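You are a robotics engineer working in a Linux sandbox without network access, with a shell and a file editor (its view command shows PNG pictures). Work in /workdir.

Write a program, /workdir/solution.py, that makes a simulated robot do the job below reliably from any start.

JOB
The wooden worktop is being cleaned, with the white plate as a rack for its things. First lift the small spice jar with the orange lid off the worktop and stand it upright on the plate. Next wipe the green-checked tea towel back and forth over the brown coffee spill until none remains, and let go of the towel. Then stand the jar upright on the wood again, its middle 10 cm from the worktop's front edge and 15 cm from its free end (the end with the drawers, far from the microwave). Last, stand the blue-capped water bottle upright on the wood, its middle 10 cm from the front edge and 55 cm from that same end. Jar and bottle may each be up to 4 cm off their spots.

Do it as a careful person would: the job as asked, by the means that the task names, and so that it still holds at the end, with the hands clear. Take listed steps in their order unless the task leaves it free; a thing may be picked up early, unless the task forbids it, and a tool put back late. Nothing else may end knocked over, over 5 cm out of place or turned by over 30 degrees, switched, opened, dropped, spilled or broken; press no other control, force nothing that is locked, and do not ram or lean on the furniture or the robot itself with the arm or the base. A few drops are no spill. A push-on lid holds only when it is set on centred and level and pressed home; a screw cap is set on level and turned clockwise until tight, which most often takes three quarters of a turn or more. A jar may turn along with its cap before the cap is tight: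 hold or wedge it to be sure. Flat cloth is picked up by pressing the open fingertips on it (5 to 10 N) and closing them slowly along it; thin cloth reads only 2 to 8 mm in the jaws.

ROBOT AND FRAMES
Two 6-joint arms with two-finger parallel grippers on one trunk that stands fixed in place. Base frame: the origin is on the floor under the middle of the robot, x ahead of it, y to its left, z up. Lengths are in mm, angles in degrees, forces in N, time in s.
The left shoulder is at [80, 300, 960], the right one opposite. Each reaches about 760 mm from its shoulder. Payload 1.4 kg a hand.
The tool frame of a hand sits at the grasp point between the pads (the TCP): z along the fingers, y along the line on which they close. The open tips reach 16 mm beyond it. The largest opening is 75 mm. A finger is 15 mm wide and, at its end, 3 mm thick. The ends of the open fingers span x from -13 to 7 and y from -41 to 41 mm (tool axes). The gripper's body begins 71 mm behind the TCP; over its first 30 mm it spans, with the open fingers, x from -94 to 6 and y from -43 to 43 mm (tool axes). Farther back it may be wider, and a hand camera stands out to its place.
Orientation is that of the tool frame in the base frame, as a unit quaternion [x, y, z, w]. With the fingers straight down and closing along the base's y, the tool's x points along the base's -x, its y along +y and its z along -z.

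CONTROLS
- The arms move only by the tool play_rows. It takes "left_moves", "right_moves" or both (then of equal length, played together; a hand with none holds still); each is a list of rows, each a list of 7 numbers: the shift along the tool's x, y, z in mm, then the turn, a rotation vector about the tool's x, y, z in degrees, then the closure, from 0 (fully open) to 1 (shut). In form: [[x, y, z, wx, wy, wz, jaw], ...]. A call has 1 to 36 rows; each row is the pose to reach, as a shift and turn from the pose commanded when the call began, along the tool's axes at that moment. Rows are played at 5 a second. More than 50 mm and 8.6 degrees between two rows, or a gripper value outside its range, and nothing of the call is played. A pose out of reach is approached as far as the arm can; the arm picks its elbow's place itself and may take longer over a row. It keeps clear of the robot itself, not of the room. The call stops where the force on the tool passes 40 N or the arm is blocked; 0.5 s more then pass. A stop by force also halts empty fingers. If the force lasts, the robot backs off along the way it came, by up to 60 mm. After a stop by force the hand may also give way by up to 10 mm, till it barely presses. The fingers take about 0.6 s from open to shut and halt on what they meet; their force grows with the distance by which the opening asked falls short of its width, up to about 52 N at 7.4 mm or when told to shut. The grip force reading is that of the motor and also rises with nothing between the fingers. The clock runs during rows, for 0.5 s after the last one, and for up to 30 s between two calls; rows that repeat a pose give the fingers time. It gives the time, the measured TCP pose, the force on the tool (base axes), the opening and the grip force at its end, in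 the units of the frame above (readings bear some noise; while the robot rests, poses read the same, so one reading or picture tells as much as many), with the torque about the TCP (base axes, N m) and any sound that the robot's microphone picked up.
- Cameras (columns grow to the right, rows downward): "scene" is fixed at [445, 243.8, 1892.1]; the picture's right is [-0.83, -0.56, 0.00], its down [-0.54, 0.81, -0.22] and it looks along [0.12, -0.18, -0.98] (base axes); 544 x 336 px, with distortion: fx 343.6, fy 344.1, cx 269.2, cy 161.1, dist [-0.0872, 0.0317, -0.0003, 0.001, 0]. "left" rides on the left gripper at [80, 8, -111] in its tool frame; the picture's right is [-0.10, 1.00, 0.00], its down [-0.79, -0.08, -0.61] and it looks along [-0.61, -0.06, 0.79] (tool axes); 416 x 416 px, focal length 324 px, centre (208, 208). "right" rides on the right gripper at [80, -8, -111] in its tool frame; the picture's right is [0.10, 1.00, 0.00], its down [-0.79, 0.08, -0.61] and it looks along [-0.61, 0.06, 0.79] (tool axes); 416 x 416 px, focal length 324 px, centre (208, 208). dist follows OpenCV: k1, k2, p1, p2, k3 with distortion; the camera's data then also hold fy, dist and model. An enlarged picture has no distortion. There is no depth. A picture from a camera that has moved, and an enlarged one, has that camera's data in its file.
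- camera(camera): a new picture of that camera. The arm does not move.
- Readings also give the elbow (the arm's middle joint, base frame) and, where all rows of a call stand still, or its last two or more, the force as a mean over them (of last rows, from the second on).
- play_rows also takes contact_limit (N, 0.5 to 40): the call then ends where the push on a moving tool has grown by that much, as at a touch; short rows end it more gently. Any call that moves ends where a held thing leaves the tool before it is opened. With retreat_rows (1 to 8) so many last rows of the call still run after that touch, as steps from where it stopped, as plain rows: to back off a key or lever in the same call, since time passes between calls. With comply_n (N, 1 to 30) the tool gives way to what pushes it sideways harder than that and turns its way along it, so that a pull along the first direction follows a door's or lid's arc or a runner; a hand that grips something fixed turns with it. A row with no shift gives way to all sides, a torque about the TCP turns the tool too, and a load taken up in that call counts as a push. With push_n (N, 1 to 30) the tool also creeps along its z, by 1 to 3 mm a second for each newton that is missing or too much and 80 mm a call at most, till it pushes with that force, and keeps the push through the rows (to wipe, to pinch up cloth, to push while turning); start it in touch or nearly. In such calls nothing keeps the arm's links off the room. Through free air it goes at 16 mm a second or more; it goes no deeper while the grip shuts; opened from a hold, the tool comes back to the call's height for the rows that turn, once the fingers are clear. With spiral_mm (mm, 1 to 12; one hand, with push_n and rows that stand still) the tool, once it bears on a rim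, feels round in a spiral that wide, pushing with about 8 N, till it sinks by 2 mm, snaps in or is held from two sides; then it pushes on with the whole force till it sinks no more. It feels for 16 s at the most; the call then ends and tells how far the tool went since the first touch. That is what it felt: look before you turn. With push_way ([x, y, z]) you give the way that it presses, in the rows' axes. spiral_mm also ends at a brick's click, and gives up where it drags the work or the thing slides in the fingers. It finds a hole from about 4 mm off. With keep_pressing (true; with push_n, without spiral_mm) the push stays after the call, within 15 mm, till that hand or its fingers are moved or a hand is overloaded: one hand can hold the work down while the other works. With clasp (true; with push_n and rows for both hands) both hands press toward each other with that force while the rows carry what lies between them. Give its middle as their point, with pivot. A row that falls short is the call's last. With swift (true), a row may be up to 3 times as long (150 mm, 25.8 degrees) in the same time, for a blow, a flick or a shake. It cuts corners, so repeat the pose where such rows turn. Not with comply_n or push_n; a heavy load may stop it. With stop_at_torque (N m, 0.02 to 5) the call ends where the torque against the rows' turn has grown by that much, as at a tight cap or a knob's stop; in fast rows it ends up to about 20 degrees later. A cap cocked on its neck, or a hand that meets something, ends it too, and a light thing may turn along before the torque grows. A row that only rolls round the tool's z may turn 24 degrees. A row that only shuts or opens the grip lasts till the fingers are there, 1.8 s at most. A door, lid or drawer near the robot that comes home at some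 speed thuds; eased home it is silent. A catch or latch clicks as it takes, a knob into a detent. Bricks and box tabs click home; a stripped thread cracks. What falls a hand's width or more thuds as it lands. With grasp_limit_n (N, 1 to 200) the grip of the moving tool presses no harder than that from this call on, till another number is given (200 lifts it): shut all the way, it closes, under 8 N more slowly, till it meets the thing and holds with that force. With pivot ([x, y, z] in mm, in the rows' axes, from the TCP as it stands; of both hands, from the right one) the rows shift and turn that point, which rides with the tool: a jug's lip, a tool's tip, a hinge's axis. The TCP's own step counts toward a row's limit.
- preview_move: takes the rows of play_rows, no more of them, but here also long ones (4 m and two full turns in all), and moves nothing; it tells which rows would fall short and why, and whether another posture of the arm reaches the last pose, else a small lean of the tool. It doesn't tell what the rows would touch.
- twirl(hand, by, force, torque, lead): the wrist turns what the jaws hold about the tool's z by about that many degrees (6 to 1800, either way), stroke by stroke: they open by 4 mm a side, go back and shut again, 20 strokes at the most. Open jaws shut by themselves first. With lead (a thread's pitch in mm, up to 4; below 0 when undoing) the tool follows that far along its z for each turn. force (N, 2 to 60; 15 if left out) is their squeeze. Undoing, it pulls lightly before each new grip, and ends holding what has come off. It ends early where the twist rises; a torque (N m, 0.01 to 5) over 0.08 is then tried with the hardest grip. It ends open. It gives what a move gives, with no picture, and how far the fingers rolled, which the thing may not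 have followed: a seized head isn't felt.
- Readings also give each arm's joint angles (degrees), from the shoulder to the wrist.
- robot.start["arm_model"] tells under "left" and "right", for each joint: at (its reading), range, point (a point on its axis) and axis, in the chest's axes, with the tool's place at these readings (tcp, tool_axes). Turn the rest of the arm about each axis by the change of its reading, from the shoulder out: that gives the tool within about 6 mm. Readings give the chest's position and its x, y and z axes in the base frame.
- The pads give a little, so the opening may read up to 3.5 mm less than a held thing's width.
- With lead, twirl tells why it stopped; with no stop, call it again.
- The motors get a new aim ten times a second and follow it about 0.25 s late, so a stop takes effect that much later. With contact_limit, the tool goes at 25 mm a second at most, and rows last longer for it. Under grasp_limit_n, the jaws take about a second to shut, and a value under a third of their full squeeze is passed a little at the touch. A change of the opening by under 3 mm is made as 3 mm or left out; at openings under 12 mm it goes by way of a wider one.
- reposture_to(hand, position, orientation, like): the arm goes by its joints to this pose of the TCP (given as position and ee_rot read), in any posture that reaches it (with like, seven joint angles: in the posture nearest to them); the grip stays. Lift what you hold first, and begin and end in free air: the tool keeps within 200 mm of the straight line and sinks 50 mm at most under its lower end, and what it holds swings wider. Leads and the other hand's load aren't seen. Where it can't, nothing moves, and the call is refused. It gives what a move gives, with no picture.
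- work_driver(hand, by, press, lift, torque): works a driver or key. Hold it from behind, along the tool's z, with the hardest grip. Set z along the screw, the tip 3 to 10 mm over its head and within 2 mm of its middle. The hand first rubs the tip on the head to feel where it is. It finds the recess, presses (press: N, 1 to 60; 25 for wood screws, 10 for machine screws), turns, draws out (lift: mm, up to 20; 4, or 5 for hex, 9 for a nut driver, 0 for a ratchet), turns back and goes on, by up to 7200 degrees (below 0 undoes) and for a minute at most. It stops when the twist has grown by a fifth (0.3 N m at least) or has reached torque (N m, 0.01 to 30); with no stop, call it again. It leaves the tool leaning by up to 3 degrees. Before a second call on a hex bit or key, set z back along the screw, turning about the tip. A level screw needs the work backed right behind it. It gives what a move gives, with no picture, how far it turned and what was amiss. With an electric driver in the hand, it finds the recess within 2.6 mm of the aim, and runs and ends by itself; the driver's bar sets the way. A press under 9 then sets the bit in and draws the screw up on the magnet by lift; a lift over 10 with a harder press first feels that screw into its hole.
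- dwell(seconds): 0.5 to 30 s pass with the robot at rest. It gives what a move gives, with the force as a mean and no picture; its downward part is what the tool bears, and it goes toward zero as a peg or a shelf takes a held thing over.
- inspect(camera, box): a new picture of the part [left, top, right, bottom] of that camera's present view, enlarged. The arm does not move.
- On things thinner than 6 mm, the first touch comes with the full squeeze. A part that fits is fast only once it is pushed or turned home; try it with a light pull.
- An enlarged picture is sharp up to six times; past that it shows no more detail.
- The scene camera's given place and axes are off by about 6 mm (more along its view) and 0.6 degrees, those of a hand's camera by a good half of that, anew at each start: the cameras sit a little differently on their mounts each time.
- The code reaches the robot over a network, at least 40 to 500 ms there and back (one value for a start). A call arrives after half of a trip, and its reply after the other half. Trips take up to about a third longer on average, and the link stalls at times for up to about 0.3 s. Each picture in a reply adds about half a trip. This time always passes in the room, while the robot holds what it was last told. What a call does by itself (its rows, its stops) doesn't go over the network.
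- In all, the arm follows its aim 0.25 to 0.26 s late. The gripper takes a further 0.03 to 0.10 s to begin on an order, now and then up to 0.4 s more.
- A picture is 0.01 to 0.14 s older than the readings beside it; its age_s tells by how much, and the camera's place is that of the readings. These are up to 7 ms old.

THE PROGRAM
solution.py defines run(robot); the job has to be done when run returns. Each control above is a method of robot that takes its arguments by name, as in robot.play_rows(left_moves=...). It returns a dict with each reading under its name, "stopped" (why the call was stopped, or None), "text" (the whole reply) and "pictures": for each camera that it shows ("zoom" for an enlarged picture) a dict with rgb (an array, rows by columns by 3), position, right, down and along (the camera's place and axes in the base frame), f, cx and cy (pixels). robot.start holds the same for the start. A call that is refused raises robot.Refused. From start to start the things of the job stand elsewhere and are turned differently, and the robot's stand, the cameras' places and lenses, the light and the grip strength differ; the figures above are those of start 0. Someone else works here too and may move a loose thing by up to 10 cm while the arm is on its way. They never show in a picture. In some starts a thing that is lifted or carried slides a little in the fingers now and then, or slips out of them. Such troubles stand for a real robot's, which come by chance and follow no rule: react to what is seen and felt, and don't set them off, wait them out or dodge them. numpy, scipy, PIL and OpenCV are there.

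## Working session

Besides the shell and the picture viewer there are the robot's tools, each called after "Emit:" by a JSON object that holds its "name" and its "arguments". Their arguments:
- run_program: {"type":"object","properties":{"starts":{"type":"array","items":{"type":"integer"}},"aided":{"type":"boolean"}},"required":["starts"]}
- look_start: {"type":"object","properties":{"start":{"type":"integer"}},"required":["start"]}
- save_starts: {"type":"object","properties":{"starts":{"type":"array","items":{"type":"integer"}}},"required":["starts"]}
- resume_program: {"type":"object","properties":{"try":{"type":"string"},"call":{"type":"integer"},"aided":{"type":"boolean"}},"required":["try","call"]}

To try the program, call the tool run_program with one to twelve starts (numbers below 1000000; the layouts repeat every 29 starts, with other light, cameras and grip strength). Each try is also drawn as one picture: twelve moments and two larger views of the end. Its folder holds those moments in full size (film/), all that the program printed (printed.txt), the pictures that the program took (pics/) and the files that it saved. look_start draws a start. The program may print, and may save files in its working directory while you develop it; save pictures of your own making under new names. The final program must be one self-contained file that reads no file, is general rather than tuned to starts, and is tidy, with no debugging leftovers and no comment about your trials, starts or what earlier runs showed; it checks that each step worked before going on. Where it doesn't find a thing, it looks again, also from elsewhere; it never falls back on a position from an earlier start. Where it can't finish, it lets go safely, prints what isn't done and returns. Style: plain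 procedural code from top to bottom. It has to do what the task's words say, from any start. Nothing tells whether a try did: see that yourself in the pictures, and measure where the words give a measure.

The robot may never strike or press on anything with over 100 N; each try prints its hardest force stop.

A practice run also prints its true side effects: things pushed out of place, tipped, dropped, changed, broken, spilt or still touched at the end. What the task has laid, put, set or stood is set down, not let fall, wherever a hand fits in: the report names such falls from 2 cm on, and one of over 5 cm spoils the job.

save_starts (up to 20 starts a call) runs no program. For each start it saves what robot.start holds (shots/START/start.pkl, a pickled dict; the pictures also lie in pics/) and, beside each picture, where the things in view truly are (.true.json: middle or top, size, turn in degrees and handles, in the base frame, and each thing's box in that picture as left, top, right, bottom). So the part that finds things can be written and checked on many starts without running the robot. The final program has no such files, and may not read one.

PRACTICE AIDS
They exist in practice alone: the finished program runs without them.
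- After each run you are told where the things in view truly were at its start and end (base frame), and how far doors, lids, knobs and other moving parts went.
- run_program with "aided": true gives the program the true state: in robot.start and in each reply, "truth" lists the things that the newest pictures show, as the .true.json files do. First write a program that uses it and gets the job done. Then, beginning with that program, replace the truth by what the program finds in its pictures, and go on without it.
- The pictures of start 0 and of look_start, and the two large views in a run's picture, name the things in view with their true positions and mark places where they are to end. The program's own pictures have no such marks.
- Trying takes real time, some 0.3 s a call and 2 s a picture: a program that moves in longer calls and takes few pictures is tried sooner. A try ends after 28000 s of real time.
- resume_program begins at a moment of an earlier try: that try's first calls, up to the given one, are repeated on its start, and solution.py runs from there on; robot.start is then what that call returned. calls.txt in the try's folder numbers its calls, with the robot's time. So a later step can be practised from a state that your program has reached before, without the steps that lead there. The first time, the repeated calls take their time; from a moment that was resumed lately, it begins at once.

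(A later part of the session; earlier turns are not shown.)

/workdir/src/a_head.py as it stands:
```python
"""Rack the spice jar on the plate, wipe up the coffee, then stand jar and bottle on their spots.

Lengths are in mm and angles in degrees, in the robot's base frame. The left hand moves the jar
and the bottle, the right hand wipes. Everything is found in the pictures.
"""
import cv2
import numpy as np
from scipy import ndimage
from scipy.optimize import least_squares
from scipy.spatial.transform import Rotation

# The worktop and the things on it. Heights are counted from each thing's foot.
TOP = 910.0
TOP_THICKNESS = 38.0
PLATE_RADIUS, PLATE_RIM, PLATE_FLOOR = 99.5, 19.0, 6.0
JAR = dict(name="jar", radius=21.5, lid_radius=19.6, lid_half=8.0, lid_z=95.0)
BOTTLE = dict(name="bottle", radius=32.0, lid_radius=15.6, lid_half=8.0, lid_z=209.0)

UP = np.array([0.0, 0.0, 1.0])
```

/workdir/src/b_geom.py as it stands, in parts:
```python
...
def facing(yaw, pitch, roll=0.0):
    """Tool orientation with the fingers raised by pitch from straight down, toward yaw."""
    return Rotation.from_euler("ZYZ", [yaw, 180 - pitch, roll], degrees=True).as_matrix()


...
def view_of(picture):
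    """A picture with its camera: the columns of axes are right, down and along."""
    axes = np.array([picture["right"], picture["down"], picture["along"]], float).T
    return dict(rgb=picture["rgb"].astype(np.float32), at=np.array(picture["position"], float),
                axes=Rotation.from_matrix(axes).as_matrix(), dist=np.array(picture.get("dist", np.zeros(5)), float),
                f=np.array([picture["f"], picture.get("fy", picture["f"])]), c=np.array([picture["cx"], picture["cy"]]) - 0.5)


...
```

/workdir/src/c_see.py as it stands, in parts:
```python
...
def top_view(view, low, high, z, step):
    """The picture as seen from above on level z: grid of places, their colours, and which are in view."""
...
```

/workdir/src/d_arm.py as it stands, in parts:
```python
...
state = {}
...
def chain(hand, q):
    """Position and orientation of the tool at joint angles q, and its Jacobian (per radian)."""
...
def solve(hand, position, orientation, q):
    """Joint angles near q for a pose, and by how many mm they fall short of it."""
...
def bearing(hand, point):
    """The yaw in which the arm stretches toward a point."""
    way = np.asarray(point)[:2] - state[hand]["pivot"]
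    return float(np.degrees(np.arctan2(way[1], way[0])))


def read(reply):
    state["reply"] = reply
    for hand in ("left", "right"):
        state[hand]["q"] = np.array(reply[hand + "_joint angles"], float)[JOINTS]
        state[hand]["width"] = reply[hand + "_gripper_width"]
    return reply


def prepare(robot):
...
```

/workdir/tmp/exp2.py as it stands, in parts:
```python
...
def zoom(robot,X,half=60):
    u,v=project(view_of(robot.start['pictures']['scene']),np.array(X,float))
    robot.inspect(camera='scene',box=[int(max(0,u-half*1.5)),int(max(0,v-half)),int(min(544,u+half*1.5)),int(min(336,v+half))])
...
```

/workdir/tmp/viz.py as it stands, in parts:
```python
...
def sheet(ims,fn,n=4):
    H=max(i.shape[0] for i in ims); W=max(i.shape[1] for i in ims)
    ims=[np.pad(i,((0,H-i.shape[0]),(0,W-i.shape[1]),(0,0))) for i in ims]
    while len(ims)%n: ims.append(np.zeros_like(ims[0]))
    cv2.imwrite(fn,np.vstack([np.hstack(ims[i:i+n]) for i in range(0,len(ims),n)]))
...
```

```bash
cd /workdir && cat src/d_arm.py && cat tmp/exp2.py && cat tmp/pics.py && ls runs tmp
```

```text
# ---------------------------------------------------------------- moving the arms

JOINTS = [0, 1, 3, 4, 5, 6]
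STIFFNESS = np.array([80.0, 80.0, 80.0, 10.0, 10.0, 10.0])   # N m per radian
FRICTION = np.array([0.4, 0.7, 0.6, 0.6, 0.45, 0.3])         # degrees by which a joint trails
ELBOW_LIMIT = 19.0
OPEN = 75.0

state = {}


class Trouble(Exception):
    """A step has failed and cannot be mended."""


def chain(hand, q):
    """Position and orientation of the tool at joint angles q, and its Jacobian (per radian)."""
    model = state[hand]["model"]
    rotation, shift, points, axes = np.eye(3), state["chest"].copy(), [], []
    for angle, joint in zip(q, JOINTS):
        point, axis = np.array(model["point"][joint]), unit(model["axis"][joint])
        points.append(rotation @ point + shift)
        axes.append(rotation @ axis)
        step = cv2.Rodrigues(axis * np.radians(angle - model["at"][joint]))[0]
        shift = shift + rotation @ (point - step @ point)
        rotation = rotation @ step
    position = rotation @ model["tcp"] + shift
    jacobian = np.vstack([np.cross(axes, position - np.array(points)).T, np.array(axes).T])
    return position, rotation @ state[hand]["tool_axes"], jacobian


def solve(hand, position, orientation, q):
    """Joint angles near q for a pose, and by how many mm they fall short of it."""
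    low, high = state[hand]["limits"]
    weights = np.array([1, 1, 1, 200, 200, 200.0])
    q = np.clip(q, low, high)
    for _ in range(60):
        p, r, jacobian = chain(hand, q)
        miss = weights * np.r_[position - p, cv2.Rodrigues(orientation @ r.T)[0].ravel()]
        jacobian = jacobian * weights[:, None]
        push = jacobian.T @ miss
        jacobian[:, ((q <= low) & (push < 0)) | ((q >= high) & (push > 0))] = 0
        step = np.degrees(np.linalg.solve(jacobian.T @ jacobian + 30 * np.eye(6), jacobian.T @ miss))
        q = np.clip(q + step * min(1, 15 / (abs(step).max() + 1e-9)), low, high)
        if abs(step).max() < 0.01:
            break
    return q, float(np.linalg.norm(miss))


def reachable(hand, position, orientation):
    seed = np.array([0.0, 25.0, 80.0, 20.0, 90.0, 0.0])
    return solve(hand, position, orientation, seed)[1] < 1.0


def bearing(hand, point):
    """The yaw in which the arm stretches toward a point."""
    way = np.asarray(point)[:2] - state[hand]["pivot"]
    return float(np.degrees(np.arctan2(way[1], way[0])))


def read(reply):
    state["reply"] = reply
    for hand in ("left", "right"):
        state[hand]["q"] = np.array(reply[hand + "_joint angles"], float)[JOINTS]
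        state[hand]["width"] = reply[hand + "_gripper_width"]
    return reply


def prepare(robot):
    state.clear()
    start = robot.start
    state.update(robot=robot, chest=np.array(start["chest position"], float))
    for hand in ("left", "right"):
        model = start["arm_model"][hand]
        limits = np.array(model["range"], float)[JOINTS].T + [[1.5], [-1.5]]
        limits[0, 2] = ELBOW_LIMIT
        state[hand] = dict(model=model, limits=limits, pivot=(state["chest"] + model["point"][0])[:2], jaw=0.0,
                           tool_axes=Rotation.from_matrix(np.array(model["tool_axes"]).T).as_matrix(),
                           offsets=np.zeros(6), push=np.zeros(3), trim=np.zeros(6))
    read(start)
    for hand in ("left", "right"):
        adopt_pose(hand)


def pose(hand):
    """Where the tool is, with the joints' calibrated offsets."""
    return chain(hand, state[hand]["q"] + state[hand]["offsets"])[:2]


def give(hand, q, push):
    """By how much the soft joints must be led for the tool to exert the force push."""
    return np.degrees(chain(hand, q)[2][:3].T @ push / 1000 / STIFFNESS)


def adopt_pose(hand):
    """Take the present pose as the arm's aim, as is needed after a call was cut short."""
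    arm = state[hand]
    arm["aim"], arm["trim"] = arm["q"] + arm["offsets"], np.zeros(6)
    arm["command"] = arm["q"] + give(hand, arm["aim"], arm["push"])


def play(hand, commands, jaws, **options):
    """Play joint commands as rows; says whether all were played."""
    arm = state[hand]
    steps, last = [], arm["command"]
    for command, jaw in zip(commands, jaws):
        (p0, r0, _), (p1, r1, _) = chain(hand, last), chain(hand, command)
        count = int(max(np.linalg.norm(p1 - p0) / 46, np.linalg.norm(turn_of(r0.T @ r1)) / 8)) + 1
        steps += [(last + (command - last) * (k + 1) / count, jaw) for k in range(count)]
        last = command
    for first in range(0, len(steps), 36):
        p0, r0, _ = chain(hand, arm["command"])
        rows = []
        for command, jaw in steps[first:first + 36]:
            p, r, _ = chain(hand, command)
            rows.append([float(v) for v in (*(r0.T @ (p - p0)), *turn_of(r0.T @ r), jaw)])
        reply = read(state["robot"].play_rows(**{hand + "_moves": rows}, **options))
        arm["command"], arm["jaw"] = command, jaw
        if reply["stopped"] or "out of reach" in reply["text"]:
            adopt_pose(hand)
            return False
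    return True


def command_for(hand, q, push, trim):
    low, high = state[hand]["limits"]
    return np.clip(q - state[hand]["offsets"] + give(hand, q, push) + trim, low, high)


def move(hand, *poses, speed=150.0, push=None, jaw=None, **options):
    """Go through the poses on straight lines, starting and ending gently, at speed mm/s."""
    arm = state[hand]
    poses = [chain(hand, arm["aim"])[:2], *poses]
    lengths = [max(np.linalg.norm(p1 - p0), 4 * np.linalg.norm(turn_of(r0.T @ r1)), 1e-3)
               for (p0, r0), (p1, r1) in zip(poses, poses[1:])]
    marks = np.r_[0, np.cumsum(lengths)]
    push = arm["push"] if push is None else np.asarray(push, float)
    jaw = arm["jaw"] if jaw is None else jaw
    count = int(max(5 * marks[-1] / speed, np.linalg.norm(push - arm["push"]))) + 3
    pace = np.minimum(np.minimum(np.arange(count) + 1, count - np.arange(count) - 0.5), 3)
    shares = np.cumsum(pace) / pace.sum()
    q, trim, commands = arm["aim"], arm["trim"], []
    for share in shares:
        leg = min(np.searchsorted(marks, share * marks[-1]) - 1, len(lengths) - 1)
        part = (share * marks[-1] - marks[leg]) / lengths[leg]
        (p0, r0), (p1, r1) = poses[leg:leg + 2]
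        before, (q, _) = q, solve(hand, p0 + part * (p1 - p0), r0 @ turn(part * turn_of(r0.T @ r1)), q)
        trim = trim + (np.sign(q - before) * FRICTION - trim) * np.minimum(abs(q - before) / 1.0, 1)
        commands.append(command_for(hand, q, arm["push"] + share * (push - arm["push"]), trim))
    jaws = arm["jaw"] + shares * (jaw - arm["jaw"])
    arm.update(aim=q, trim=trim, push=push)
    return play(hand, commands, np.clip(jaws, 0, 1), **options)


def settle(hand, tolerance=(4.0, 2.0, 4.0), tries=5):
    """Lead each joint on until the tool is at its aim, within tolerance (ahead, sideways, up)."""
    arm = state[hand]
    goal, goal_turn, _ = chain(hand, arm["aim"])
    for attempt in range(tries + 1):
        position, orientation = pose(hand)
        miss = turn([0, 0, -bearing(hand, goal)]) @ (goal - position)
        if np.all(abs(miss) <= tolerance) and np.linalg.norm(turn_of(goal_turn @ orientation.T)) < 1.5:
            return True
        if attempt == tries:
            return False
        lag = arm["aim"] - arm["q"] - arm["offsets"]
        lead = arm["command"] - arm["q"] - give(hand, arm["aim"], arm["push"])
        way = np.sign(lag)
        wanted = way * np.maximum(way * lead, FRICTION)
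        arm["trim"] = np.clip(np.where(abs(lag) > 0.12, wanted, lead - lag), -3.5, 3.5)
        command = command_for(hand, arm["aim"], arm["push"], arm["trim"])
        if not play(hand, [(arm["command"] + command) / 2, command], [arm["jaw"]] * 2):
            return False
import pickle
np.set_printoptions(precision=1,suppress=True,linewidth=170)
def rep(h,tag):
    a=state[h]; g,G,_=chain(h,a['aim']); p,R=pose(h)
    print(tag,state['reply']['time'],'err',p-g,turn_of(R@G.T),'F',state['reply'][h+'_force'],a['width'],state['reply']['stopped'] or '')
def zoom(robot,X,half=60):
    u,v=project(view_of(robot.start['pictures']['scene']),np.array(X,float))
    robot.inspect(camera='scene',box=[int(max(0,u-half*1.5)),int(max(0,v-half)),int(min(544,u+half*1.5)),int(min(336,v+half))])
def run(robot):
    prepare(robot); h='right'
    def P(x,y,z=927,pitch=42): p=np.array([x,y,z],float); return p,facing(bearing(h,p),pitch)
    move(h,(np.array([330,-300,885.]),facing(0,0)),(np.array([320,-300,1000.]),facing(0,20)),P(630,-235,975))
    zoom(robot,[640,-150,910])
    move(h,P(630,-235),speed=50); rep(h,'down')
    move(h,P(630,-235),push=[0,0,-7]); rep(h,'press')
    play(h,[state[h]['command']]*14,np.r_[np.linspace(0.08,1,12),1,1]); rep(h,'pinch')
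    robot.camera(camera=h)
    for x in(630,600,660,615,645,675,590,630,660,600):
        move(h,P(x,-200),P(x,-55),speed=120); rep(h,'out')
        if x==660: robot.camera(camera=h)
        move(h,P(x,-200),P(630,-270),speed=120); rep(h,'back')
        zoom(robot,[640,-150,910])
import sys,glob,cv2,numpy as np
sys.path.insert(0,'/workdir/tmp')
from viz import sheet
d=sys.argv[1]; kinds=sys.argv[2].split(',') if len(sys.argv)>2 else ['left','right','zoom','scene']
lo=int(sys.argv[3]) if len(sys.argv)>3 else 1; hi=int(sys.argv[4]) if len(sys.argv)>4 else 9999
n=int(sys.argv[5]) if len(sys.argv)>5 else 4
ims=[]
for f in sorted(glob.glob(d+'/pics/*.png')):
    b=f.split('/')[-1][:-4]; k=b.split('_')[1]; i=int(b.split('_')[0])
    if k in kinds and lo<=i<=hi:
        im=cv2.imread(f)
        if k in('left','right'): im=im[::-1,::-1].copy()
        s=416/max(im.shape[:2]); im=cv2.resize(im,None,fx=s,fy=s,interpolation=cv2.INTER_AREA) if s!=1 else im
        cv2.putText(im,b,(4,16),0,.55,(0,0,255),2); ims.append(im)
sheet(ims,'/workdir/tmp/v.png',n); print(len(ims))
runs:
002_start1
004_start0
005_start1
006_start10
007_start0
007_start11
007_start12
007_start2
008_start3
009_start1

tmp:
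cols.py
exp1.py
exp2.py
fit.py
kin.py
lay.py
lib0.py
m0.png
m18.png
m27.png
m36.png
m9.png
mont.py
pics.py
tarm.py
tdet.py
tips.py
v.png
viz.py
```

View /workdir/start0/pics/000_scene.png

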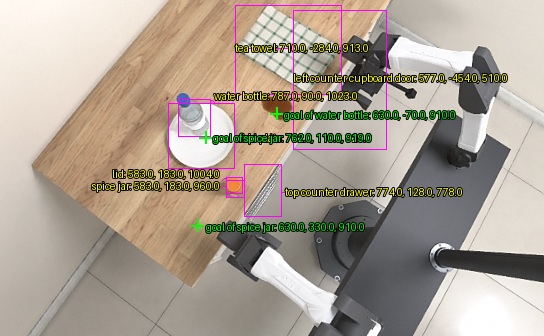

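```bash
cd /workdir && cat tmp/tarm.py tmp/viz.py tmp/tdet.py tmp/exp1.py; ls runs/009_start1 runs/007_start0; cat runs/009_start1/printed.txt; cat shots/0/pics/*scene*.true.json 2>/dev/null | head -c 3000; ls shots/0 shots/0/*
```

```text
import pickle,json,sys,time
for f in('a_head','b_geom','c_see'): exec(open(f'src/{f}.py').read())
JAR['lid_radius']=float(sys.argv[1]); BOTTLE['lid_radius']=float(sys.argv[2])
np.set_printoptions(precision=1,suppress=True,linewidth=170)
def chain(m,q):
    R=np.eye(3);t=np.zeros(3)
    for i in(0,1,3,4,5,6):
        p=np.array(m['point'][i]); Ri=turn(unit(m['axis'][i])*(q[i]-m['at'][i])); t=R@(p-Ri@p)+t; R=R@Ri
    return R@m['tcp']+t+[0,0,960],R@np.array(m['tool_axes']).T
TIPS=np.array([[4.2,-39.4,16],[4.2,39.4,16]])
for s in(0,2,11,12):
    L=pickle.load(open(f'runs/007_start{s}/log.pkl','rb')); t={x['name']:np.array(x.get('centre',[0,0,0])) for x in L[0][1]['truth']}
    X=[at(t['spice jar'],1005),at(t['water bottle'],1125),at(t['side plate'],929)]
    for h in('left','right'):
        m=L[0][1]['arm_model'][h]; obs=[]; last=None; tips=[]
        for tag,r in L[1:]:
            if h+'_position' in r: last=r
            if h in r.get('pictures',{}):
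                v=view_of(r['pictures'][h]); q=np.array(last[h+'_joint angles'])
                tp=finger_tips(v['rgb'])
                if tp is not None: tips.append(tp)
                p,R=chain(m,q); mount=(R.T@(v['at']-p),R.T@v['axes'])
                obs.append((q,v,[find_lid(v,JAR,slack=.1),find_lid(v,BOTTLE,slack=.1),find_plate(v)],mount))
        tp=np.median(tips,0); m0=(np.median([o[3][0] for o in obs],0),obs[0][3][1])
        def res(x,full=False):
            out=[];F=[]
            cam=dict(obs[0][1],at=m0[0]+x[6:9],axes=turn(x[9:12])@m0[1])
            out+=list((project(cam,TIPS)-tp).ravel()/.7)
            for q,v,g,mt in obs:
                dq=np.insert(x[:6],2,0); p,R=chain(m,q+dq); w=dict(v,at=p+R@(mt[0]+x[6:9]),axes=R@turn(x[9:12])@mt[1]); row=[]
                for gi,Xi in zip(g,X):
                    if gi is None: row+=[np.nan]*3; continue
                    e=project(w,Xi)-project(v,gi); out+=list(e/1.5); row+=[*e,100*(np.linalg.norm(gi-v['at'])/np.linalg.norm(Xi-w['at'])-1)]
                F.append(row)
            if full: return np.array(F)
            return np.r_[out,x[:6]/3,x[6:9]/3.5,x[9:]/.4]
        x=least_squares(res,np.zeros(12),loss='soft_l1').x; F=res(x,True)
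        q=obs[0][0]; p0,R0=chain(m,q); p1,R1=chain(m,q+np.insert(x[:6],2,0))
        print(s,h,'dq',x[:6],'mount',x[6:],'tcp err',p1-p0,turn_of(R1@R0.T),'tips',len(tips),np.std(tips,0).max().round(1),'rms',np.sqrt(np.nanmean(F**2,0)),'range',np.nanmedian(F,0)[2::3])
        if h=='left' and s in(2,11): print(F)
import pickle,numpy as np,cv2,sys
def proj(p,X):
    X=np.atleast_2d(X)-p['position']; z=X@p['along']; x=X@p['right']/z; y=X@p['down']/z
    if 'dist' in p:
        k1,k2,p1,p2,k3=p['dist']; r=x*x+y*y; g=1+k1*r+k2*r*r+k3*r**3
        x,y=x*g+2*p1*x*y+p2*(r+2*x*x),y*g+p1*(r+2*y*y)+2*p2*x*y
    return np.c_[p['f']*x+p['cx'],p.get('fy',p['f'])*y+p['cy']],z
def circ(c,r,z):
    a=np.linspace(0,2*np.pi,40); return np.c_[c[0]+r*np.cos(a),c[1]+r*np.sin(a),np.full(40,z)]
def line(im,p,X,col):
    uv,z=proj(p,X)
    for i in range(len(uv)-1):
        if z[i]>20 and z[i+1]>20 and abs(uv[i:i+2]).max()<3000: cv2.line(im,tuple((uv[i]*16).astype(int)),tuple((uv[i+1]*16).astype(int)),col,1,cv2.LINE_AA,4)
def draw(p,truth,top=None):
    im=p['rgb'][:,:,::-1].copy()
    for t in truth:
        n=t['name']
        if n in('spice jar','water bottle','lid'):
            for z in t['foot_top_z']: line(im,p,circ(t['centre'],t['size'][0]/2,z),(255,0,255))
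        if n=='side plate': line(im,p,circ(t['centre'],100,930),(255,0,255))
        if n=='tea towel': line(im,p,np.array(t['corners']+t['corners'][:1]),(255,0,255))
        if n=='counter worktop':
            x=t['top'][0]-308; y=t['top'][1]+850
            line(im,p,np.c_[np.full(50,x),np.linspace(y,y-1600,50),np.full(50,910)],(0,0,255))
            line(im,p,np.c_[np.linspace(x,x+610,30),np.full(30,y),np.full(30,910)],(0,0,255))
    return im
def sheet(ims,fn,n=4):
    H=max(i.shape[0] for i in ims); W=max(i.shape[1] for i in ims)
    ims=[np.pad(i,((0,H-i.shape[0]),(0,W-i.shape[1]),(0,0))) for i in ims]
    while len(ims)%n: ims.append(np.zeros_like(ims[0]))
    cv2.imwrite(fn,np.vstack([np.hstack(ims[i:i+n]) for i in range(0,len(ims),n)]))
if __name__=='__main__':
    L=pickle.load(open(sys.argv[1]+'/log.pkl','rb')); ims=[]
    T=L[0][1]['truth']
    for tag,r in L[1:]:
        for c,p in r.get('pictures',{}).items():
            if c in('left','right'): ims.append(draw(p,T)[::-1,::-1])
    sheet(ims,'tmp/v.png')
import pickle,json,sys,time
sys.path.insert(0,'tmp')
for f in('a_head','b_geom','c_see'): exec(open(f'src/{f}.py').read())
np.set_printoptions(precision=0,suppress=True,linewidth=170)
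t0=time.time()
for s in range(40):
    d=pickle.load(open(f'shots/{s}/start.pkl','rb')); v=view_of(d['pictures']['scene'])
    t={x['name']:np.array(x.get('centre',[0,0,0])) for x in json.load(open(f'shots/{s}/pics/000_scene.true.json'))['things']}
    out=[]
    for g,T in((find_lid(v,JAR),at(t['spice jar'],1005)),(find_lid(v,BOTTLE),at(t['water bottle'],1125)),(find_plate(v),at(t['side plate'],929))):
        out.append('None' if g is None else '%s r%+.0f%%'%((on_level(v,project(v,g),T[2])-T)[:2],100*(np.linalg.norm(g-v['at'])/np.linalg.norm(T-v['at'])-1)))
    print(s,*['%-24s'%o for o in out],[finger_tips(d['pictures'][h]['rgb'].astype(np.float32)) is not None for h in('left','right')])
print(time.time()-t0)
import pickle
np.set_printoptions(precision=1,suppress=True,linewidth=170)
def rep(h,tag):
    a=state[h]; g,G,_=chain(h,a['aim']); p,R=pose(h)
    print(tag,state['reply']['time'],'err',p-g,turn_of(R@G.T),'lead',a['command']-a['q'],'F',state['reply'][h+'_force'],state['reply']['stopped'] or '')
def run(robot):
    prepare(robot); h='left'; rng=np.random.default_rng(1)
    move(h,(np.array([330,300,885.]),facing(0,0)),(np.array([320,300,1000.]),facing(0,20)),(np.array([380,380,1100.]),facing(10,40)))
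    for i in range(8):
        p=np.array([600,420,1080.])+rng.uniform(-1,1,3)*(60 if i<4 else 8)
        move(h,(p,facing(bearing(h,p),70))); rep(h,'move')
        settle(h); rep(h,'   settled')
    data=[]
    for pitch,x in((35,590),(50,660)):
        p=np.array([x,380,960.]); R=facing(bearing(h,p),pitch)
        move(h,(p,R),jaw=1.0); settle(h); p[2]=926; move(h,(p,R),speed=40); rep(h,'down')
        for F in([0,0,-2],[0,0,-5],[0,0,-10],[0,0,-15],[0,4,-15],[0,-4,-15],[0,0,-10],[0,0,-5],[0,0,0]):
            move(h,(p,R),push=F); r=read(robot.dwell(seconds=1)); rep(h,str(F))
            data.append((state[h]['command']-state[h]['q'],chain(h,state[h]['q'])[2],r['left_mean force'],r['left_moment']))
        move(h,(p+[0,0,40],R))
    pickle.dump(data,open('data.pkl','wb'))
runs/007_start0:
calls.txt
film
film.png
log.pkl
pics
printed.txt
solution.py

runs/009_start1:
calls.txt
film
film.png
pics
printed.txt
solution.py
down 7.9 err [7.3 2.8 7.9] [ 0.3 -2.2  0.3] F [4.5, -0.2, 3.4] 74.9 
press 10.9 err [5.3 2.8 3.6] [ 0.5 -1.7 -0.2] F [-0.3, -0.1, 7.5] 74.9 
pinch 22.0 err [4.1 6.6 3.1] [ 0.6 -1.3  0.6] F [-4.7, 0.7, 6.6] 3.9 
out 25.9 err [  7.1 -26.2   2.8] [-3.4 -0.7 -3.6] F [-10.1, -9.4, 5.5] 3.9 
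back 29.1 err [ 3.5 24.1  3.7] [ 3.  -1.6  3.1] F [-0.6, 4.4, 7.4] 3.9 
out 33.4 err [  6.8 -26.8   3.5] [-3.8 -0.8 -3.8] F [3.6, -3.2, 8.4] 3.9 
back 37.1 err [-2.9 24.   3.7] [3.2 0.4 3.3] F [1.8, 3.4, 10.2] 3.9 
out 41.5 err [ 55.5 -41.4  89.7] [ -3.  -16.6  -6.3] F [-3.6, -9.2, 19.6] 3.9 
back 45.8 err [ 7.1 20.6  4.6] [ 2.7 -2.2  2.8] F [9.2, 4.2, 6.7] 3.9 
out 50.1 err [  7.4 -27.5   3.2] [-3.7 -0.8 -3.8] F [8.2, -1.3, 11.5] 3.9 
back 53.5 err [-0.4 23.3  3.3] [ 3.1 -0.1  3.1] F [-6.4, 4.4, 6.6] 3.9 
out 57.7 err [  9.5 -30.    7.9] [-3.7 -1.7 -4. ] F [-3.3, -5.8, 8.4] 3.9 
back 61.2 err [ 4.4 22.6  4.2] [ 2.7 -1.8  3.1] F [5.6, 4.7, 7.3] 3.9 
out 65.4 err [ 15.8 -31.6  11.9] [-3.1 -3.  -4.4] F [-1.5, -6.3, 8.4] 3.9 
back 68.9 err [ 8.9 19.2  4.9] [ 2.3 -2.1  2.5] F [9.6, 3.6, 7.4] 3.9 
out 73.1 err [  6.7 -28.7   3. ] [-3.9 -0.7 -3.9] F [-1.8, -4.2, 8.3] 3.9 
back 76.7 err [-5.1 23.3  3.1] [2.8 0.6 3.1] F [-5.9, 3.6, 6.4] 3.9 
out 80.7 err [  7.6 -28.    2.4] [-3.6 -0.8 -3.7] F [-8.5, -8.7, 6.0] 3.9 
back 84.0 err [ 2.  22.6  3.4] [ 2.8 -1.1  3. ] F [1.3, 4.9, 7.0] 3.9 
out 88.5 err [ 55.3 -41.4  89. ] [ -3.  -16.5  -6.4] F [-2.6, -8.3, 20.2] 3.9 
back 92.7 err [ 6.4 20.   4.2] [ 2.3 -2.2  2.6] F [5.6, 4.1, 7.1] 3.9 
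out 96.9 err [  8.  -26.6   3.3] [-3.8 -0.7 -3.5] F [-6.2, -6.6, 7.3] 3.9 
back 100.4 err [-2.9 23.5  2.6] [2.8 0.6 3.1] F [-7.6, 3.6, 7.2] 3.9 
{"time_s": 0.0, "things": [{"name": "spice jar", "centre": [583.0, 183.0, 960.0], "size": [43.0, 43.0, 100.0], "yaw": 92.0, "tilt": 0, "foot_top_z": [910.0, 1010.0], "box": [226, 180, 244, 197]}, {"name": "side plate", "centre": [762.0, 110.0, 920.0], "size": [200.0, 197.0, 20.0], "yaw": 0.0, "tilt": 0, "foot_top_z": [910.0, 930.0], "box": [168, 103, 234, 168]}, {"name": "tea towel", "centre": [710.0, -284.0, 913.0], "corners": [[851.0, -184.0, 911.0], [573.0, -185.0, 911.0], [569.0, -386.0, 911.0], [848.0, -383.0, 911.0]], "top_z": 924.0, "own_corners": [[569.0, -386.0, 911.0], [575.0, -384.0, 913.0], [575.0, -384.0, 915.0], [571.0, -377.0, 917.0]], "lies_open": 0.26, "box": [235, 5, 341, 94]}, {"name": "counter worktop", "top": [838.0, -370.0, 910.0], "size": [1692.0, 596.0], "yaw": -90.0}, {"name": "water bottle", "centre": [787.0, 90.0, 1023.0], "size": [64.0, 64.0, 213.0], "yaw": 0.0, "tilt": 0, "foot_top_z": [916.0, 1129.0], "box": [178, 99, 210, 136]}, {"name": "lid", "centre": [583.0, 183.0, 1004.0], "size": [39.0, 39.0, 18.0], "yaw": 92.0, "tilt": 0, "foot_top_z": [995.0, 1013.0], "box": [226, 177, 242, 193]}, {"name": "top counter drawer", "centre": [774.0, 128.0, 778.0], "handles": [[530.0, 128.0, 796.0]], "moves": "slides", "axis": [-1.0, 0.0, 0.0], "now": 0.0, "shut_open": [0.0, 475.0], "box": [244, 164, 281, 216]}, {"name": "left counter cupboard door", "centre": [577.0, -454.0, 510.0], "handles": [[530.0, -656.0, 746.0]], "moves": "turns", "axis": [0.0, 0.0, -1.0], "pivot": [568.0, -206.0, 509.0], "now": 0.0, "shut_open": [0.0, 94.0], "box": [293, 10, 386, 149]}]}shots/0/start.pkl

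shots/0:
pics
start.pkl

shots/0/pics:
000_left.json
000_left.png
000_left.true.json
000_right.json
000_right.png
000_right.true.json
000_scene.json
000_scene.png
000_scene.true.json
```

```bash
cd /workdir && cat > tmp/fake.py <<'EOF'
import pickle,sys
for f in('a_head','b_geom','c_see','d_arm'): exec(open(f'/workdir/src/{f}.py').read())
np.set_printoptions(precision=1,suppress=True,linewidth=170)
class Rb: pass
rb=Rb(); rb.start=pickle.load(open('/workdir/shots/1/start.pkl','rb'))
prepare(rb)
EOF
cat > tmp/t1.py <<'EOF'
exec(open('tmp/fake.py').read())
h='right'
print(state[h]['limits'], state[h]['model'])
for x in (630,660,675):
    q=np.array([0,25,80,20,90,0.])
    for y in np.linspace(-235,-55,12):
        p=np.array([x,y,927.]); R=facing(bearing(h,p),42)
        q,m=solve(h,p,R,q)
        print(x,round(y),q,round(m,1),chain(h,q)[0]-p)
EOF
python3 tmp/t1.py
```

```text
[[-146.5  -86.5   19.   -86.5    3.5 -116.5]
 [ 171.5  116.5  173.5   86.5  176.5  116.5]] {'at': [-0.08, 26.73, 0.0, 93.23, 59.84, 89.72, -0.19], 'range': [[-148.0, 173.0], [-88.0, 118.0], [0.0, 0.0], [2.0, 175.0], [-88.0, 88.0], [2.0, 178.0], [-118.0, 118.0]], 'point': [[60.0, -300.0, -40.9], [80.0, -300.0, 0.0], [80.0, -300.0, 0.0], [198.7, -300.2, 235.8], [441.0, -300.5, 165.4], [480.7, -300.6, 91.6], [441.4, -300.4, 56.1]], 'axis': [[0.0, 0.0, 1.0], [0.0014, 1.0, 0.0], [0.0, 0.0, 0.0], [0.0014, 1.0, 0.0], [0.0014, 1.0, 0.0], [-1.0, 0.0014, -0.0036], [0.0036, 0.0048, -1.0]], 'slides': [False, False, False, False, False, False, False], 'tcp': [397.8, -299.8, -75.0], 'tool_axes': [[-1.0, -0.0018, -0.0036], [-0.0018, 1.0, 0.0048], [0.0036, 0.0048, -1.0]]}
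630 -235 [ 6.5 41.3 67.7 29.  90.  -0. ] 0.0 [-0. -0. -0.]
630 -219 [ 8.1 41.9 66.7 29.4 90.  -0. ] 0.0 [-0. -0. -0.]
630 -202 [ 9.7 42.6 65.6 29.9 90.  -0. ] 0.0 [-0. -0. -0.]
630 -186 [11.3 43.4 64.1 30.4 90.  -0. ] 0.0 [-0. -0. -0.]
630 -170 [12.9 44.4 62.4 31.2 90.  -0. ] 0.0 [-0. -0. -0.]
630 -153 [14.5 45.5 60.5 32.  90.  -0. ] 0.0 [-0. -0. -0.]
630 -137 [16.  46.9 58.2 33.  90.  -0. ] 0.0 [-0. -0. -0.]
630 -120 [17.5 48.4 55.5 34.1 90.  -0. ] 0.0 [-0. -0. -0.]
630 -104 [19.  50.1 52.4 35.5 90.  -0. ] 0.0 [-0. -0. -0.]
630 -88 [20.4 52.1 48.8 37.1 90.  -0. ] 0.0 [-0. -0. -0.]
630 -71 [21.9 54.4 44.5 39.1 90.  -0. ] 0.0 [-0. -0. -0.]
630 -55 [23.3 57.3 39.1 41.6 90.  -0. ] 0.0 [-0. -0. -0.]
660 -235 [ 6.2 50.3 52.  35.7 90.  -0. ] 0.0 [-0. -0. -0.]
660 -219 [ 7.7 51.  50.7 36.3 90.  -0. ] 0.0 [-0. -0. -0.]
660 -202 [ 9.3 51.9 49.1 37.  90.  -0. ] 0.0 [-0. -0. -0.]
660 -186 [10.8 53.  47.  37.9 90.  -0. ] 0.0 [-0. -0. -0.]
660 -170 [12.3 54.4 44.6 39.1 90.  -0. ] 0.0 [-0. -0. -0.]
660 -153 [13.8 56.  41.6 40.5 90.  -0. ] 0.0 [-0. -0. -0.]
660 -137 [15.2 58.  37.7 42.2 90.  -0. ] 0.0 [-0. -0. -0.]
660 -120 [16.7 60.6 32.7 44.6 90.  -0. ] 0.0 [-0. -0. -0.]
660 -104 [18.1 64.6 24.9 48.4 90.  -0. ] 0.0 [-0. -0. -0.]
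660 -88 [19.5 67.5 19.  51.4 90.  -0. ] 62.8 [-2.9 -1.   1.7]
660 -71 [20.9 68.1 19.  49.8 90.  -0. ] 5.4 [-3.1 -1.2 -1.2]
660 -55 [22.2 68.4 19.  48.7 90.  -0. ] 9.0 [-5.1 -2.1 -1.9]
675 -235 [ 6.1 56.3 40.9 40.7 90.  -0. ] 0.0 [-0. -0. -0.]
675 -219 [ 7.6 57.3 39.2 41.6 90.  -0. ] 0.0 [-0. -0. -0.]
675 -202 [ 9.  58.5 36.8 42.7 90.  -0. ] 0.0 [-0. -0. -0.]
675 -186 [10.5 60.1 33.7 44.2 90.  -0. ] 0.0 [-0. -0. -0.]
675 -170 [12.  62.3 29.4 46.2 90.  -0. ] 0.0 [-0. -0. -0.]
675 -153 [13.4 66.  22.3 49.8 90.  -0. ] 0.0 [-0. -0. -0.]
675 -137 [14.9 67.5 19.  51.3 90.  -0. ] 59.4 [-2.7 -0.7  1.5]
675 -120 [16.3 68.  19.  50.  90.  -0. ] 4.5 [-2.6 -0.8 -1. ]
675 -104 [17.7 68.2 19.  49.2 90.  -0. ] 7.4 [-4.3 -1.4 -1.6]
675 -88 [19.1 68.5 19.  48.2 90.  -0. ] 10.6 [-6.1 -2.1 -2.2]
675 -71 [20.4 68.8 19.  47.2 90.  -0. ] 14.0 [-8.  -3.  -2.9]
675 -55 [21.7 69.1 19.  46.1 90.  -0. ] 17.6 [-10.1  -4.   -3.6]
```

```bash
cd /workdir && python3 - <<'EOF'
s=open('src/d_arm.py').read()
old=s[s.index("    for _ in range(60):\n        p, r, jacobian = chain(hand, q)"):s.index("    return q, float(np.linalg.norm(miss))")]
new='''    for _ in range(40):
        p, r, jacobian = chain(hand, q)
        miss = weights * np.r_[position - p, cv2.Rodrigues(orientation @ r.T)[0].ravel()]
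        system = np.vstack([np.radians(jacobian * weights[:, None]), 0.1 * np.eye(6)])
        bounds = (np.maximum(low - q, -15), np.minimum(high - q, 15))
        step = lsq_linear(system, np.r_[miss, np.zeros(6)], bounds, method="bvls").x
        q = q + step
        if abs(step).max() < 0.01:
            break
'''
s=s.replace(old,new); open('src/d_arm.py','w').write(s)
s=open('src/a_head.py').read().replace("import least_squares","import least_squares, lsq_linear"); open('src/a_head.py','w').write(s)
EOF
time python3 tmp/t1.py | tail -20; python3 tmp/pics.py runs/007_start2 left,right 1 99 5
```

```text
660 -170 [12.3 54.4 44.6 39.1 90.  -0. ] 0.0 [-0. -0. -0.]
660 -153 [13.8 56.  41.6 40.5 90.  -0. ] 0.0 [-0. -0. -0.]
660 -137 [15.2 58.  37.7 42.2 90.  -0. ] 0.0 [-0. -0. -0.]
660 -120 [16.7 60.6 32.7 44.6 90.  -0. ] 0.0 [-0. -0. -0.]
660 -104 [18.1 64.6 24.9 48.4 90.  -0. ] 0.0 [-0. -0. -0.]
660 -88 [19.5 67.8 19.  50.8 90.  -0. ] 2.0 [-1.1 -0.4 -0.4]
660 -71 [20.9 68.1 19.  49.8 90.  -0. ] 5.4 [-3.1 -1.2 -1.2]
660 -55 [22.2 68.4 19.  48.7 90.  -0. ] 9.0 [-5.1 -2.1 -1.9]
675 -235 [ 6.1 56.3 40.9 40.7 90.  -0. ] 0.0 [-0. -0. -0.]
675 -219 [ 7.6 57.3 39.2 41.6 90.  -0. ] 0.0 [-0. -0. -0.]
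675 -202 [ 9.  58.5 36.8 42.7 90.  -0. ] 0.0 [-0. -0. -0.]
675 -186 [10.5 60.1 33.7 44.2 90.  -0. ] 0.0 [-0. -0. -0.]
675 -170 [12.  62.3 29.4 46.2 90.  -0. ] 0.0 [-0. -0. -0.]
675 -153 [13.4 66.  22.3 49.8 90.  -0. ] 0.0 [-0. -0. -0.]
675 -137 [14.9 67.8 19.  50.8 90.  -0. ] 1.8 [-1.1 -0.3 -0.4]
675 -120 [16.3 68.  19.  50.  90.  -0. ] 4.5 [-2.6 -0.8 -1. ]
675 -104 [17.7 68.2 19.  49.2 90.  -0. ] 7.4 [-4.3 -1.4 -1.6]
675 -88 [19.1 68.5 19.  48.2 90.  -0. ] 10.6 [-6.1 -2.1 -2.2]
675 -71 [20.4 68.8 19.  47.2 90.  -0. ] 14.0 [-8.  -3.  -2.9]
675 -55 [21.7 69.1 19.  46.1 90.  -0. ] 17.6 [-10.1  -4.   -3.6]
19
real	0m0.484s
user	0m0.607s
sys	0m0.056s
```

View /workdir/tmp/v.png

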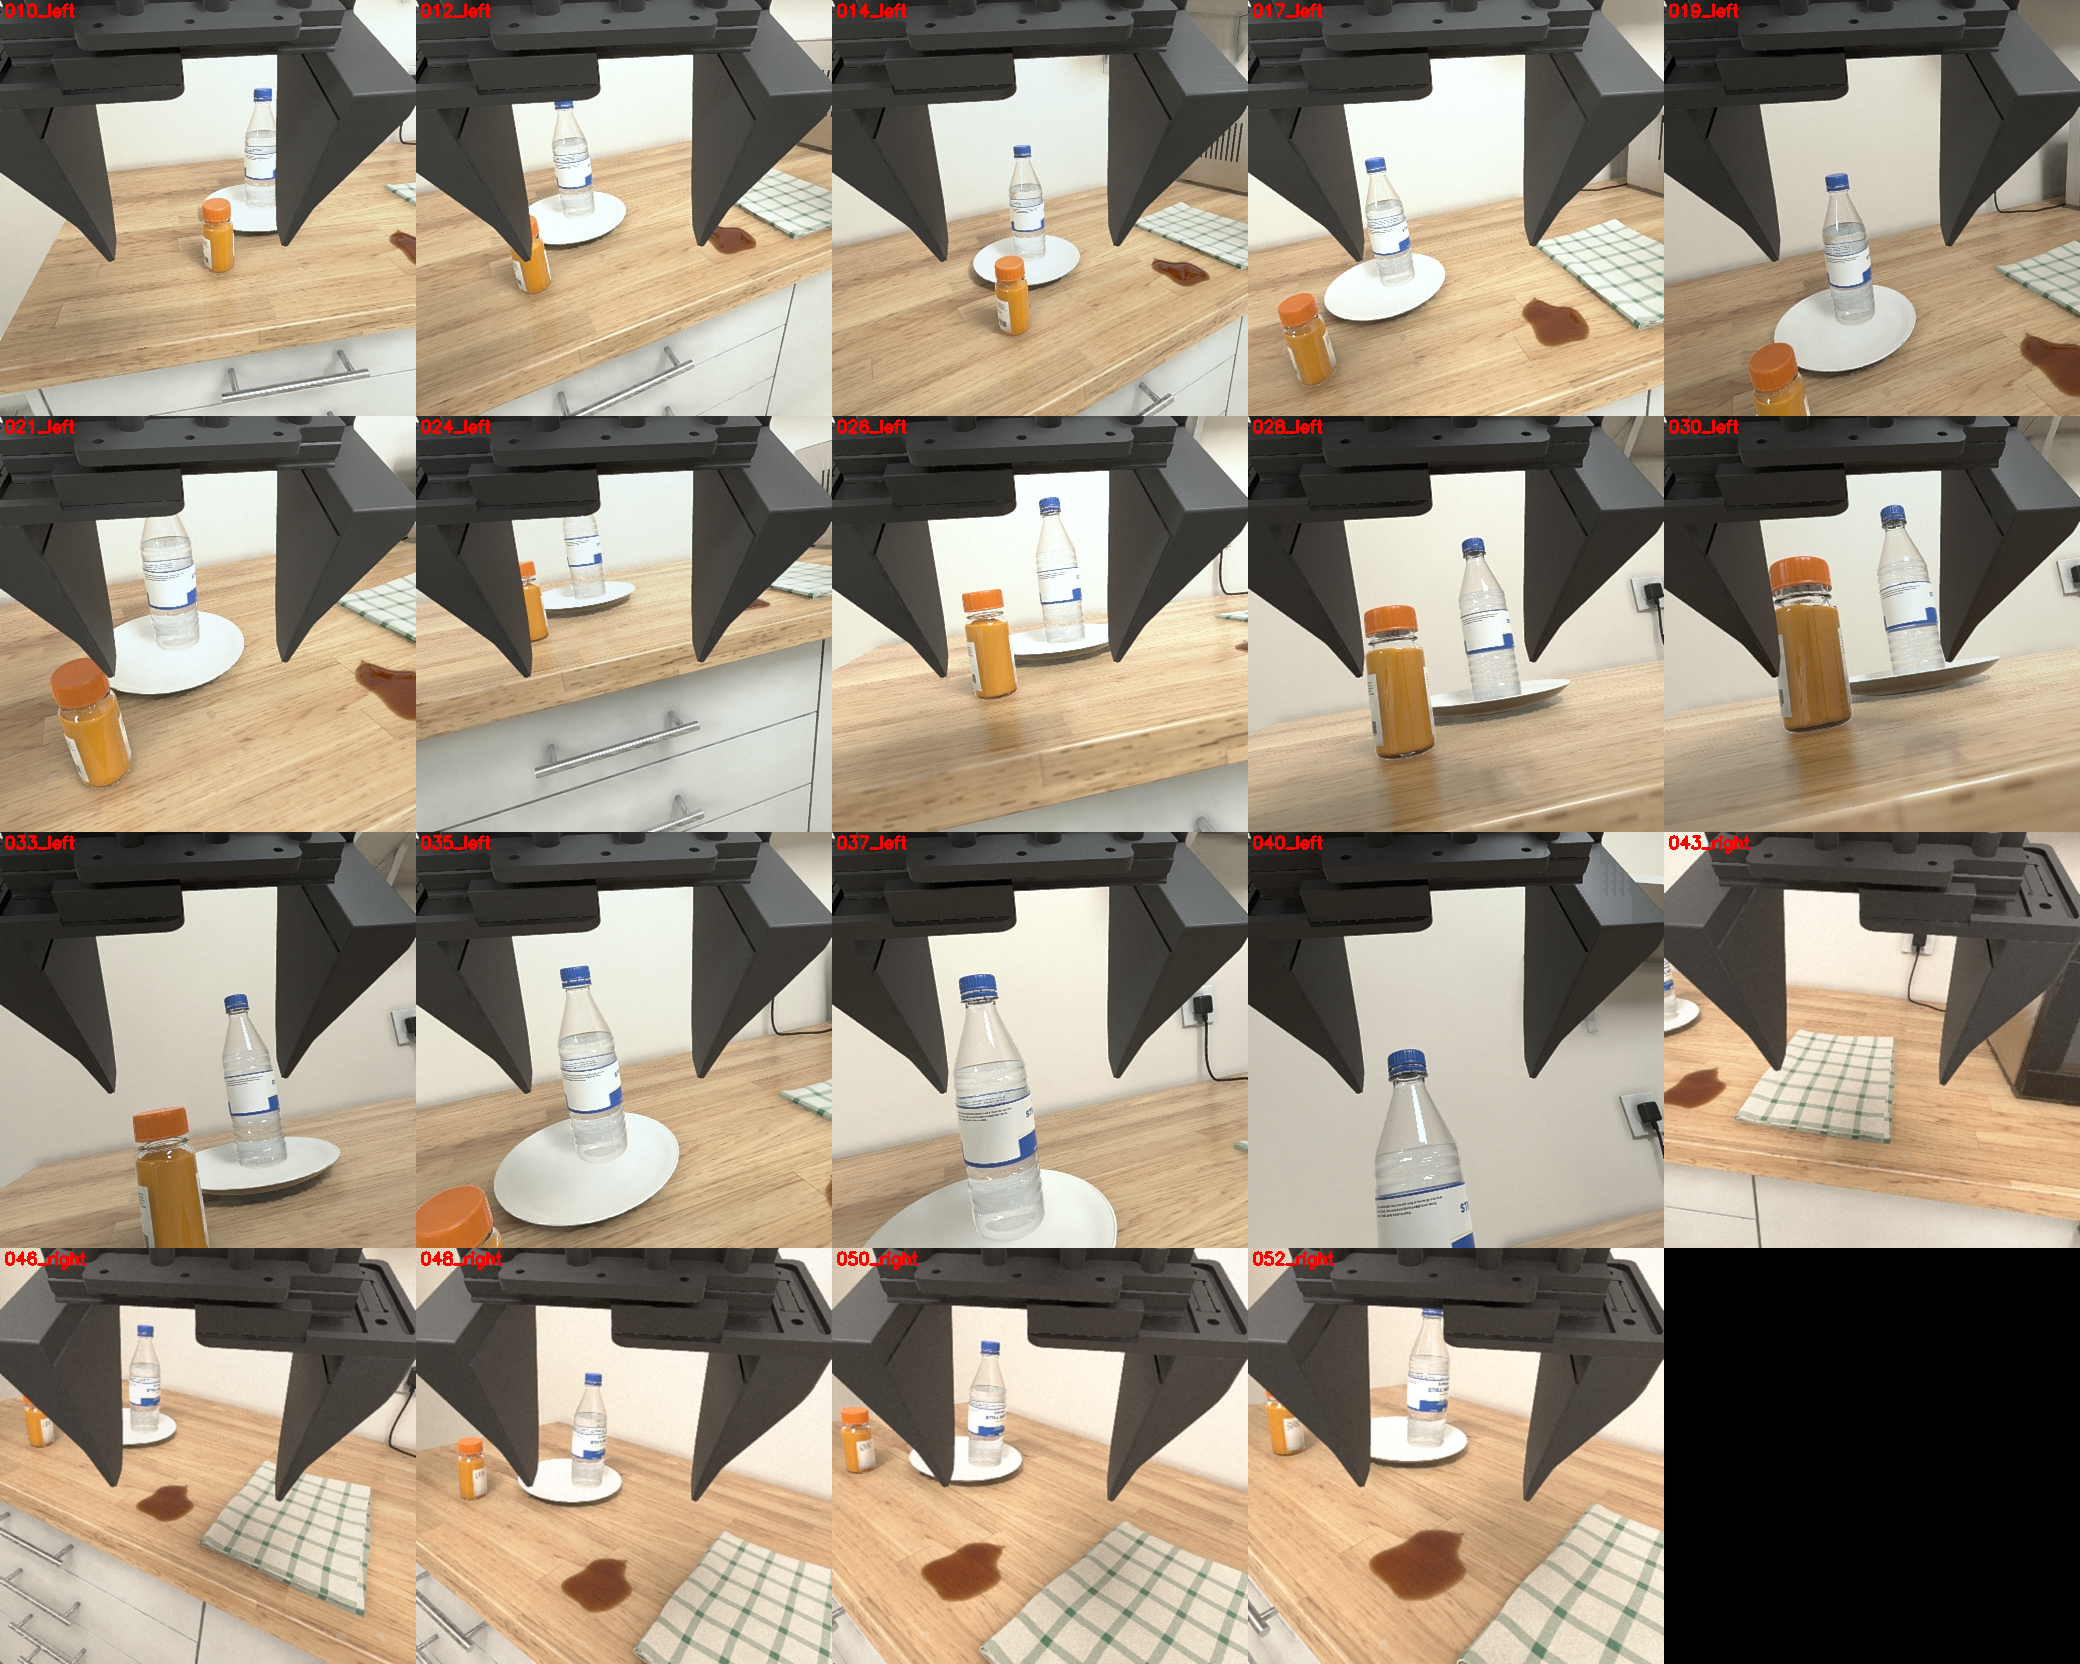

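```bash
cd /workdir && ls runs/009_start1/pics | tr '\n' ' '; python3 - <<'EOF'
import json,glob,cv2,numpy as np,sys
sys.path.insert(0,'tmp')
for f in('a_head','b_geom','c_see'): exec(open(f'src/{f}.py').read())
from viz import sheet
ims=[]
for f in sorted(glob.glob('runs/009_start1/pics/*zoom.png')):
    j=json.load(open(f[:-4]+'.json')); 
    if not ims: print(j)
    p=dict(j,rgb=cv2.imread(f)[:,:,::-1]); 
    for k in('position','right','down','along'): pass
    v=view_of(p)
    pl,c,seen=top_view(v,(520,-260),(760,20),910,0.75)
    ims.append(c[::-1,::-1,::-1].astype(np.uint8).copy())
sheet(ims,'tmp/v.png',4)
EOF
```

```text
000_left.json 000_left.png 000_right.json 000_right.png 000_scene.json 000_scene.png 002_zoom.json 002_zoom.png 009_right.json 009_right.png 013_zoom.json 013_zoom.png 017_zoom.json 017_zoom.png 019_right.json 019_right.png 022_zoom.json 022_zoom.png 026_zoom.json 026_zoom.png 030_zoom.json 030_zoom.png 034_zoom.json 034_zoom.png 038_zoom.json 038_zoom.png 042_zoom.json 042_zoom.png 044_right.json 044_right.png 047_zoom.json 047_zoom.png 051_zoom.json 051_zoom.png {'position': [379.4, 57.5, 1903.5], 'right': [0.0648, -0.9979, 0.0], 'down': [-0.9776, -0.0634, -0.2005], 'along': [0.2001, 0.013, -0.9797], 'f': 1170.5, 'cx': 14.3, 'cy': 219.3, 'age_s': 0.106}
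```

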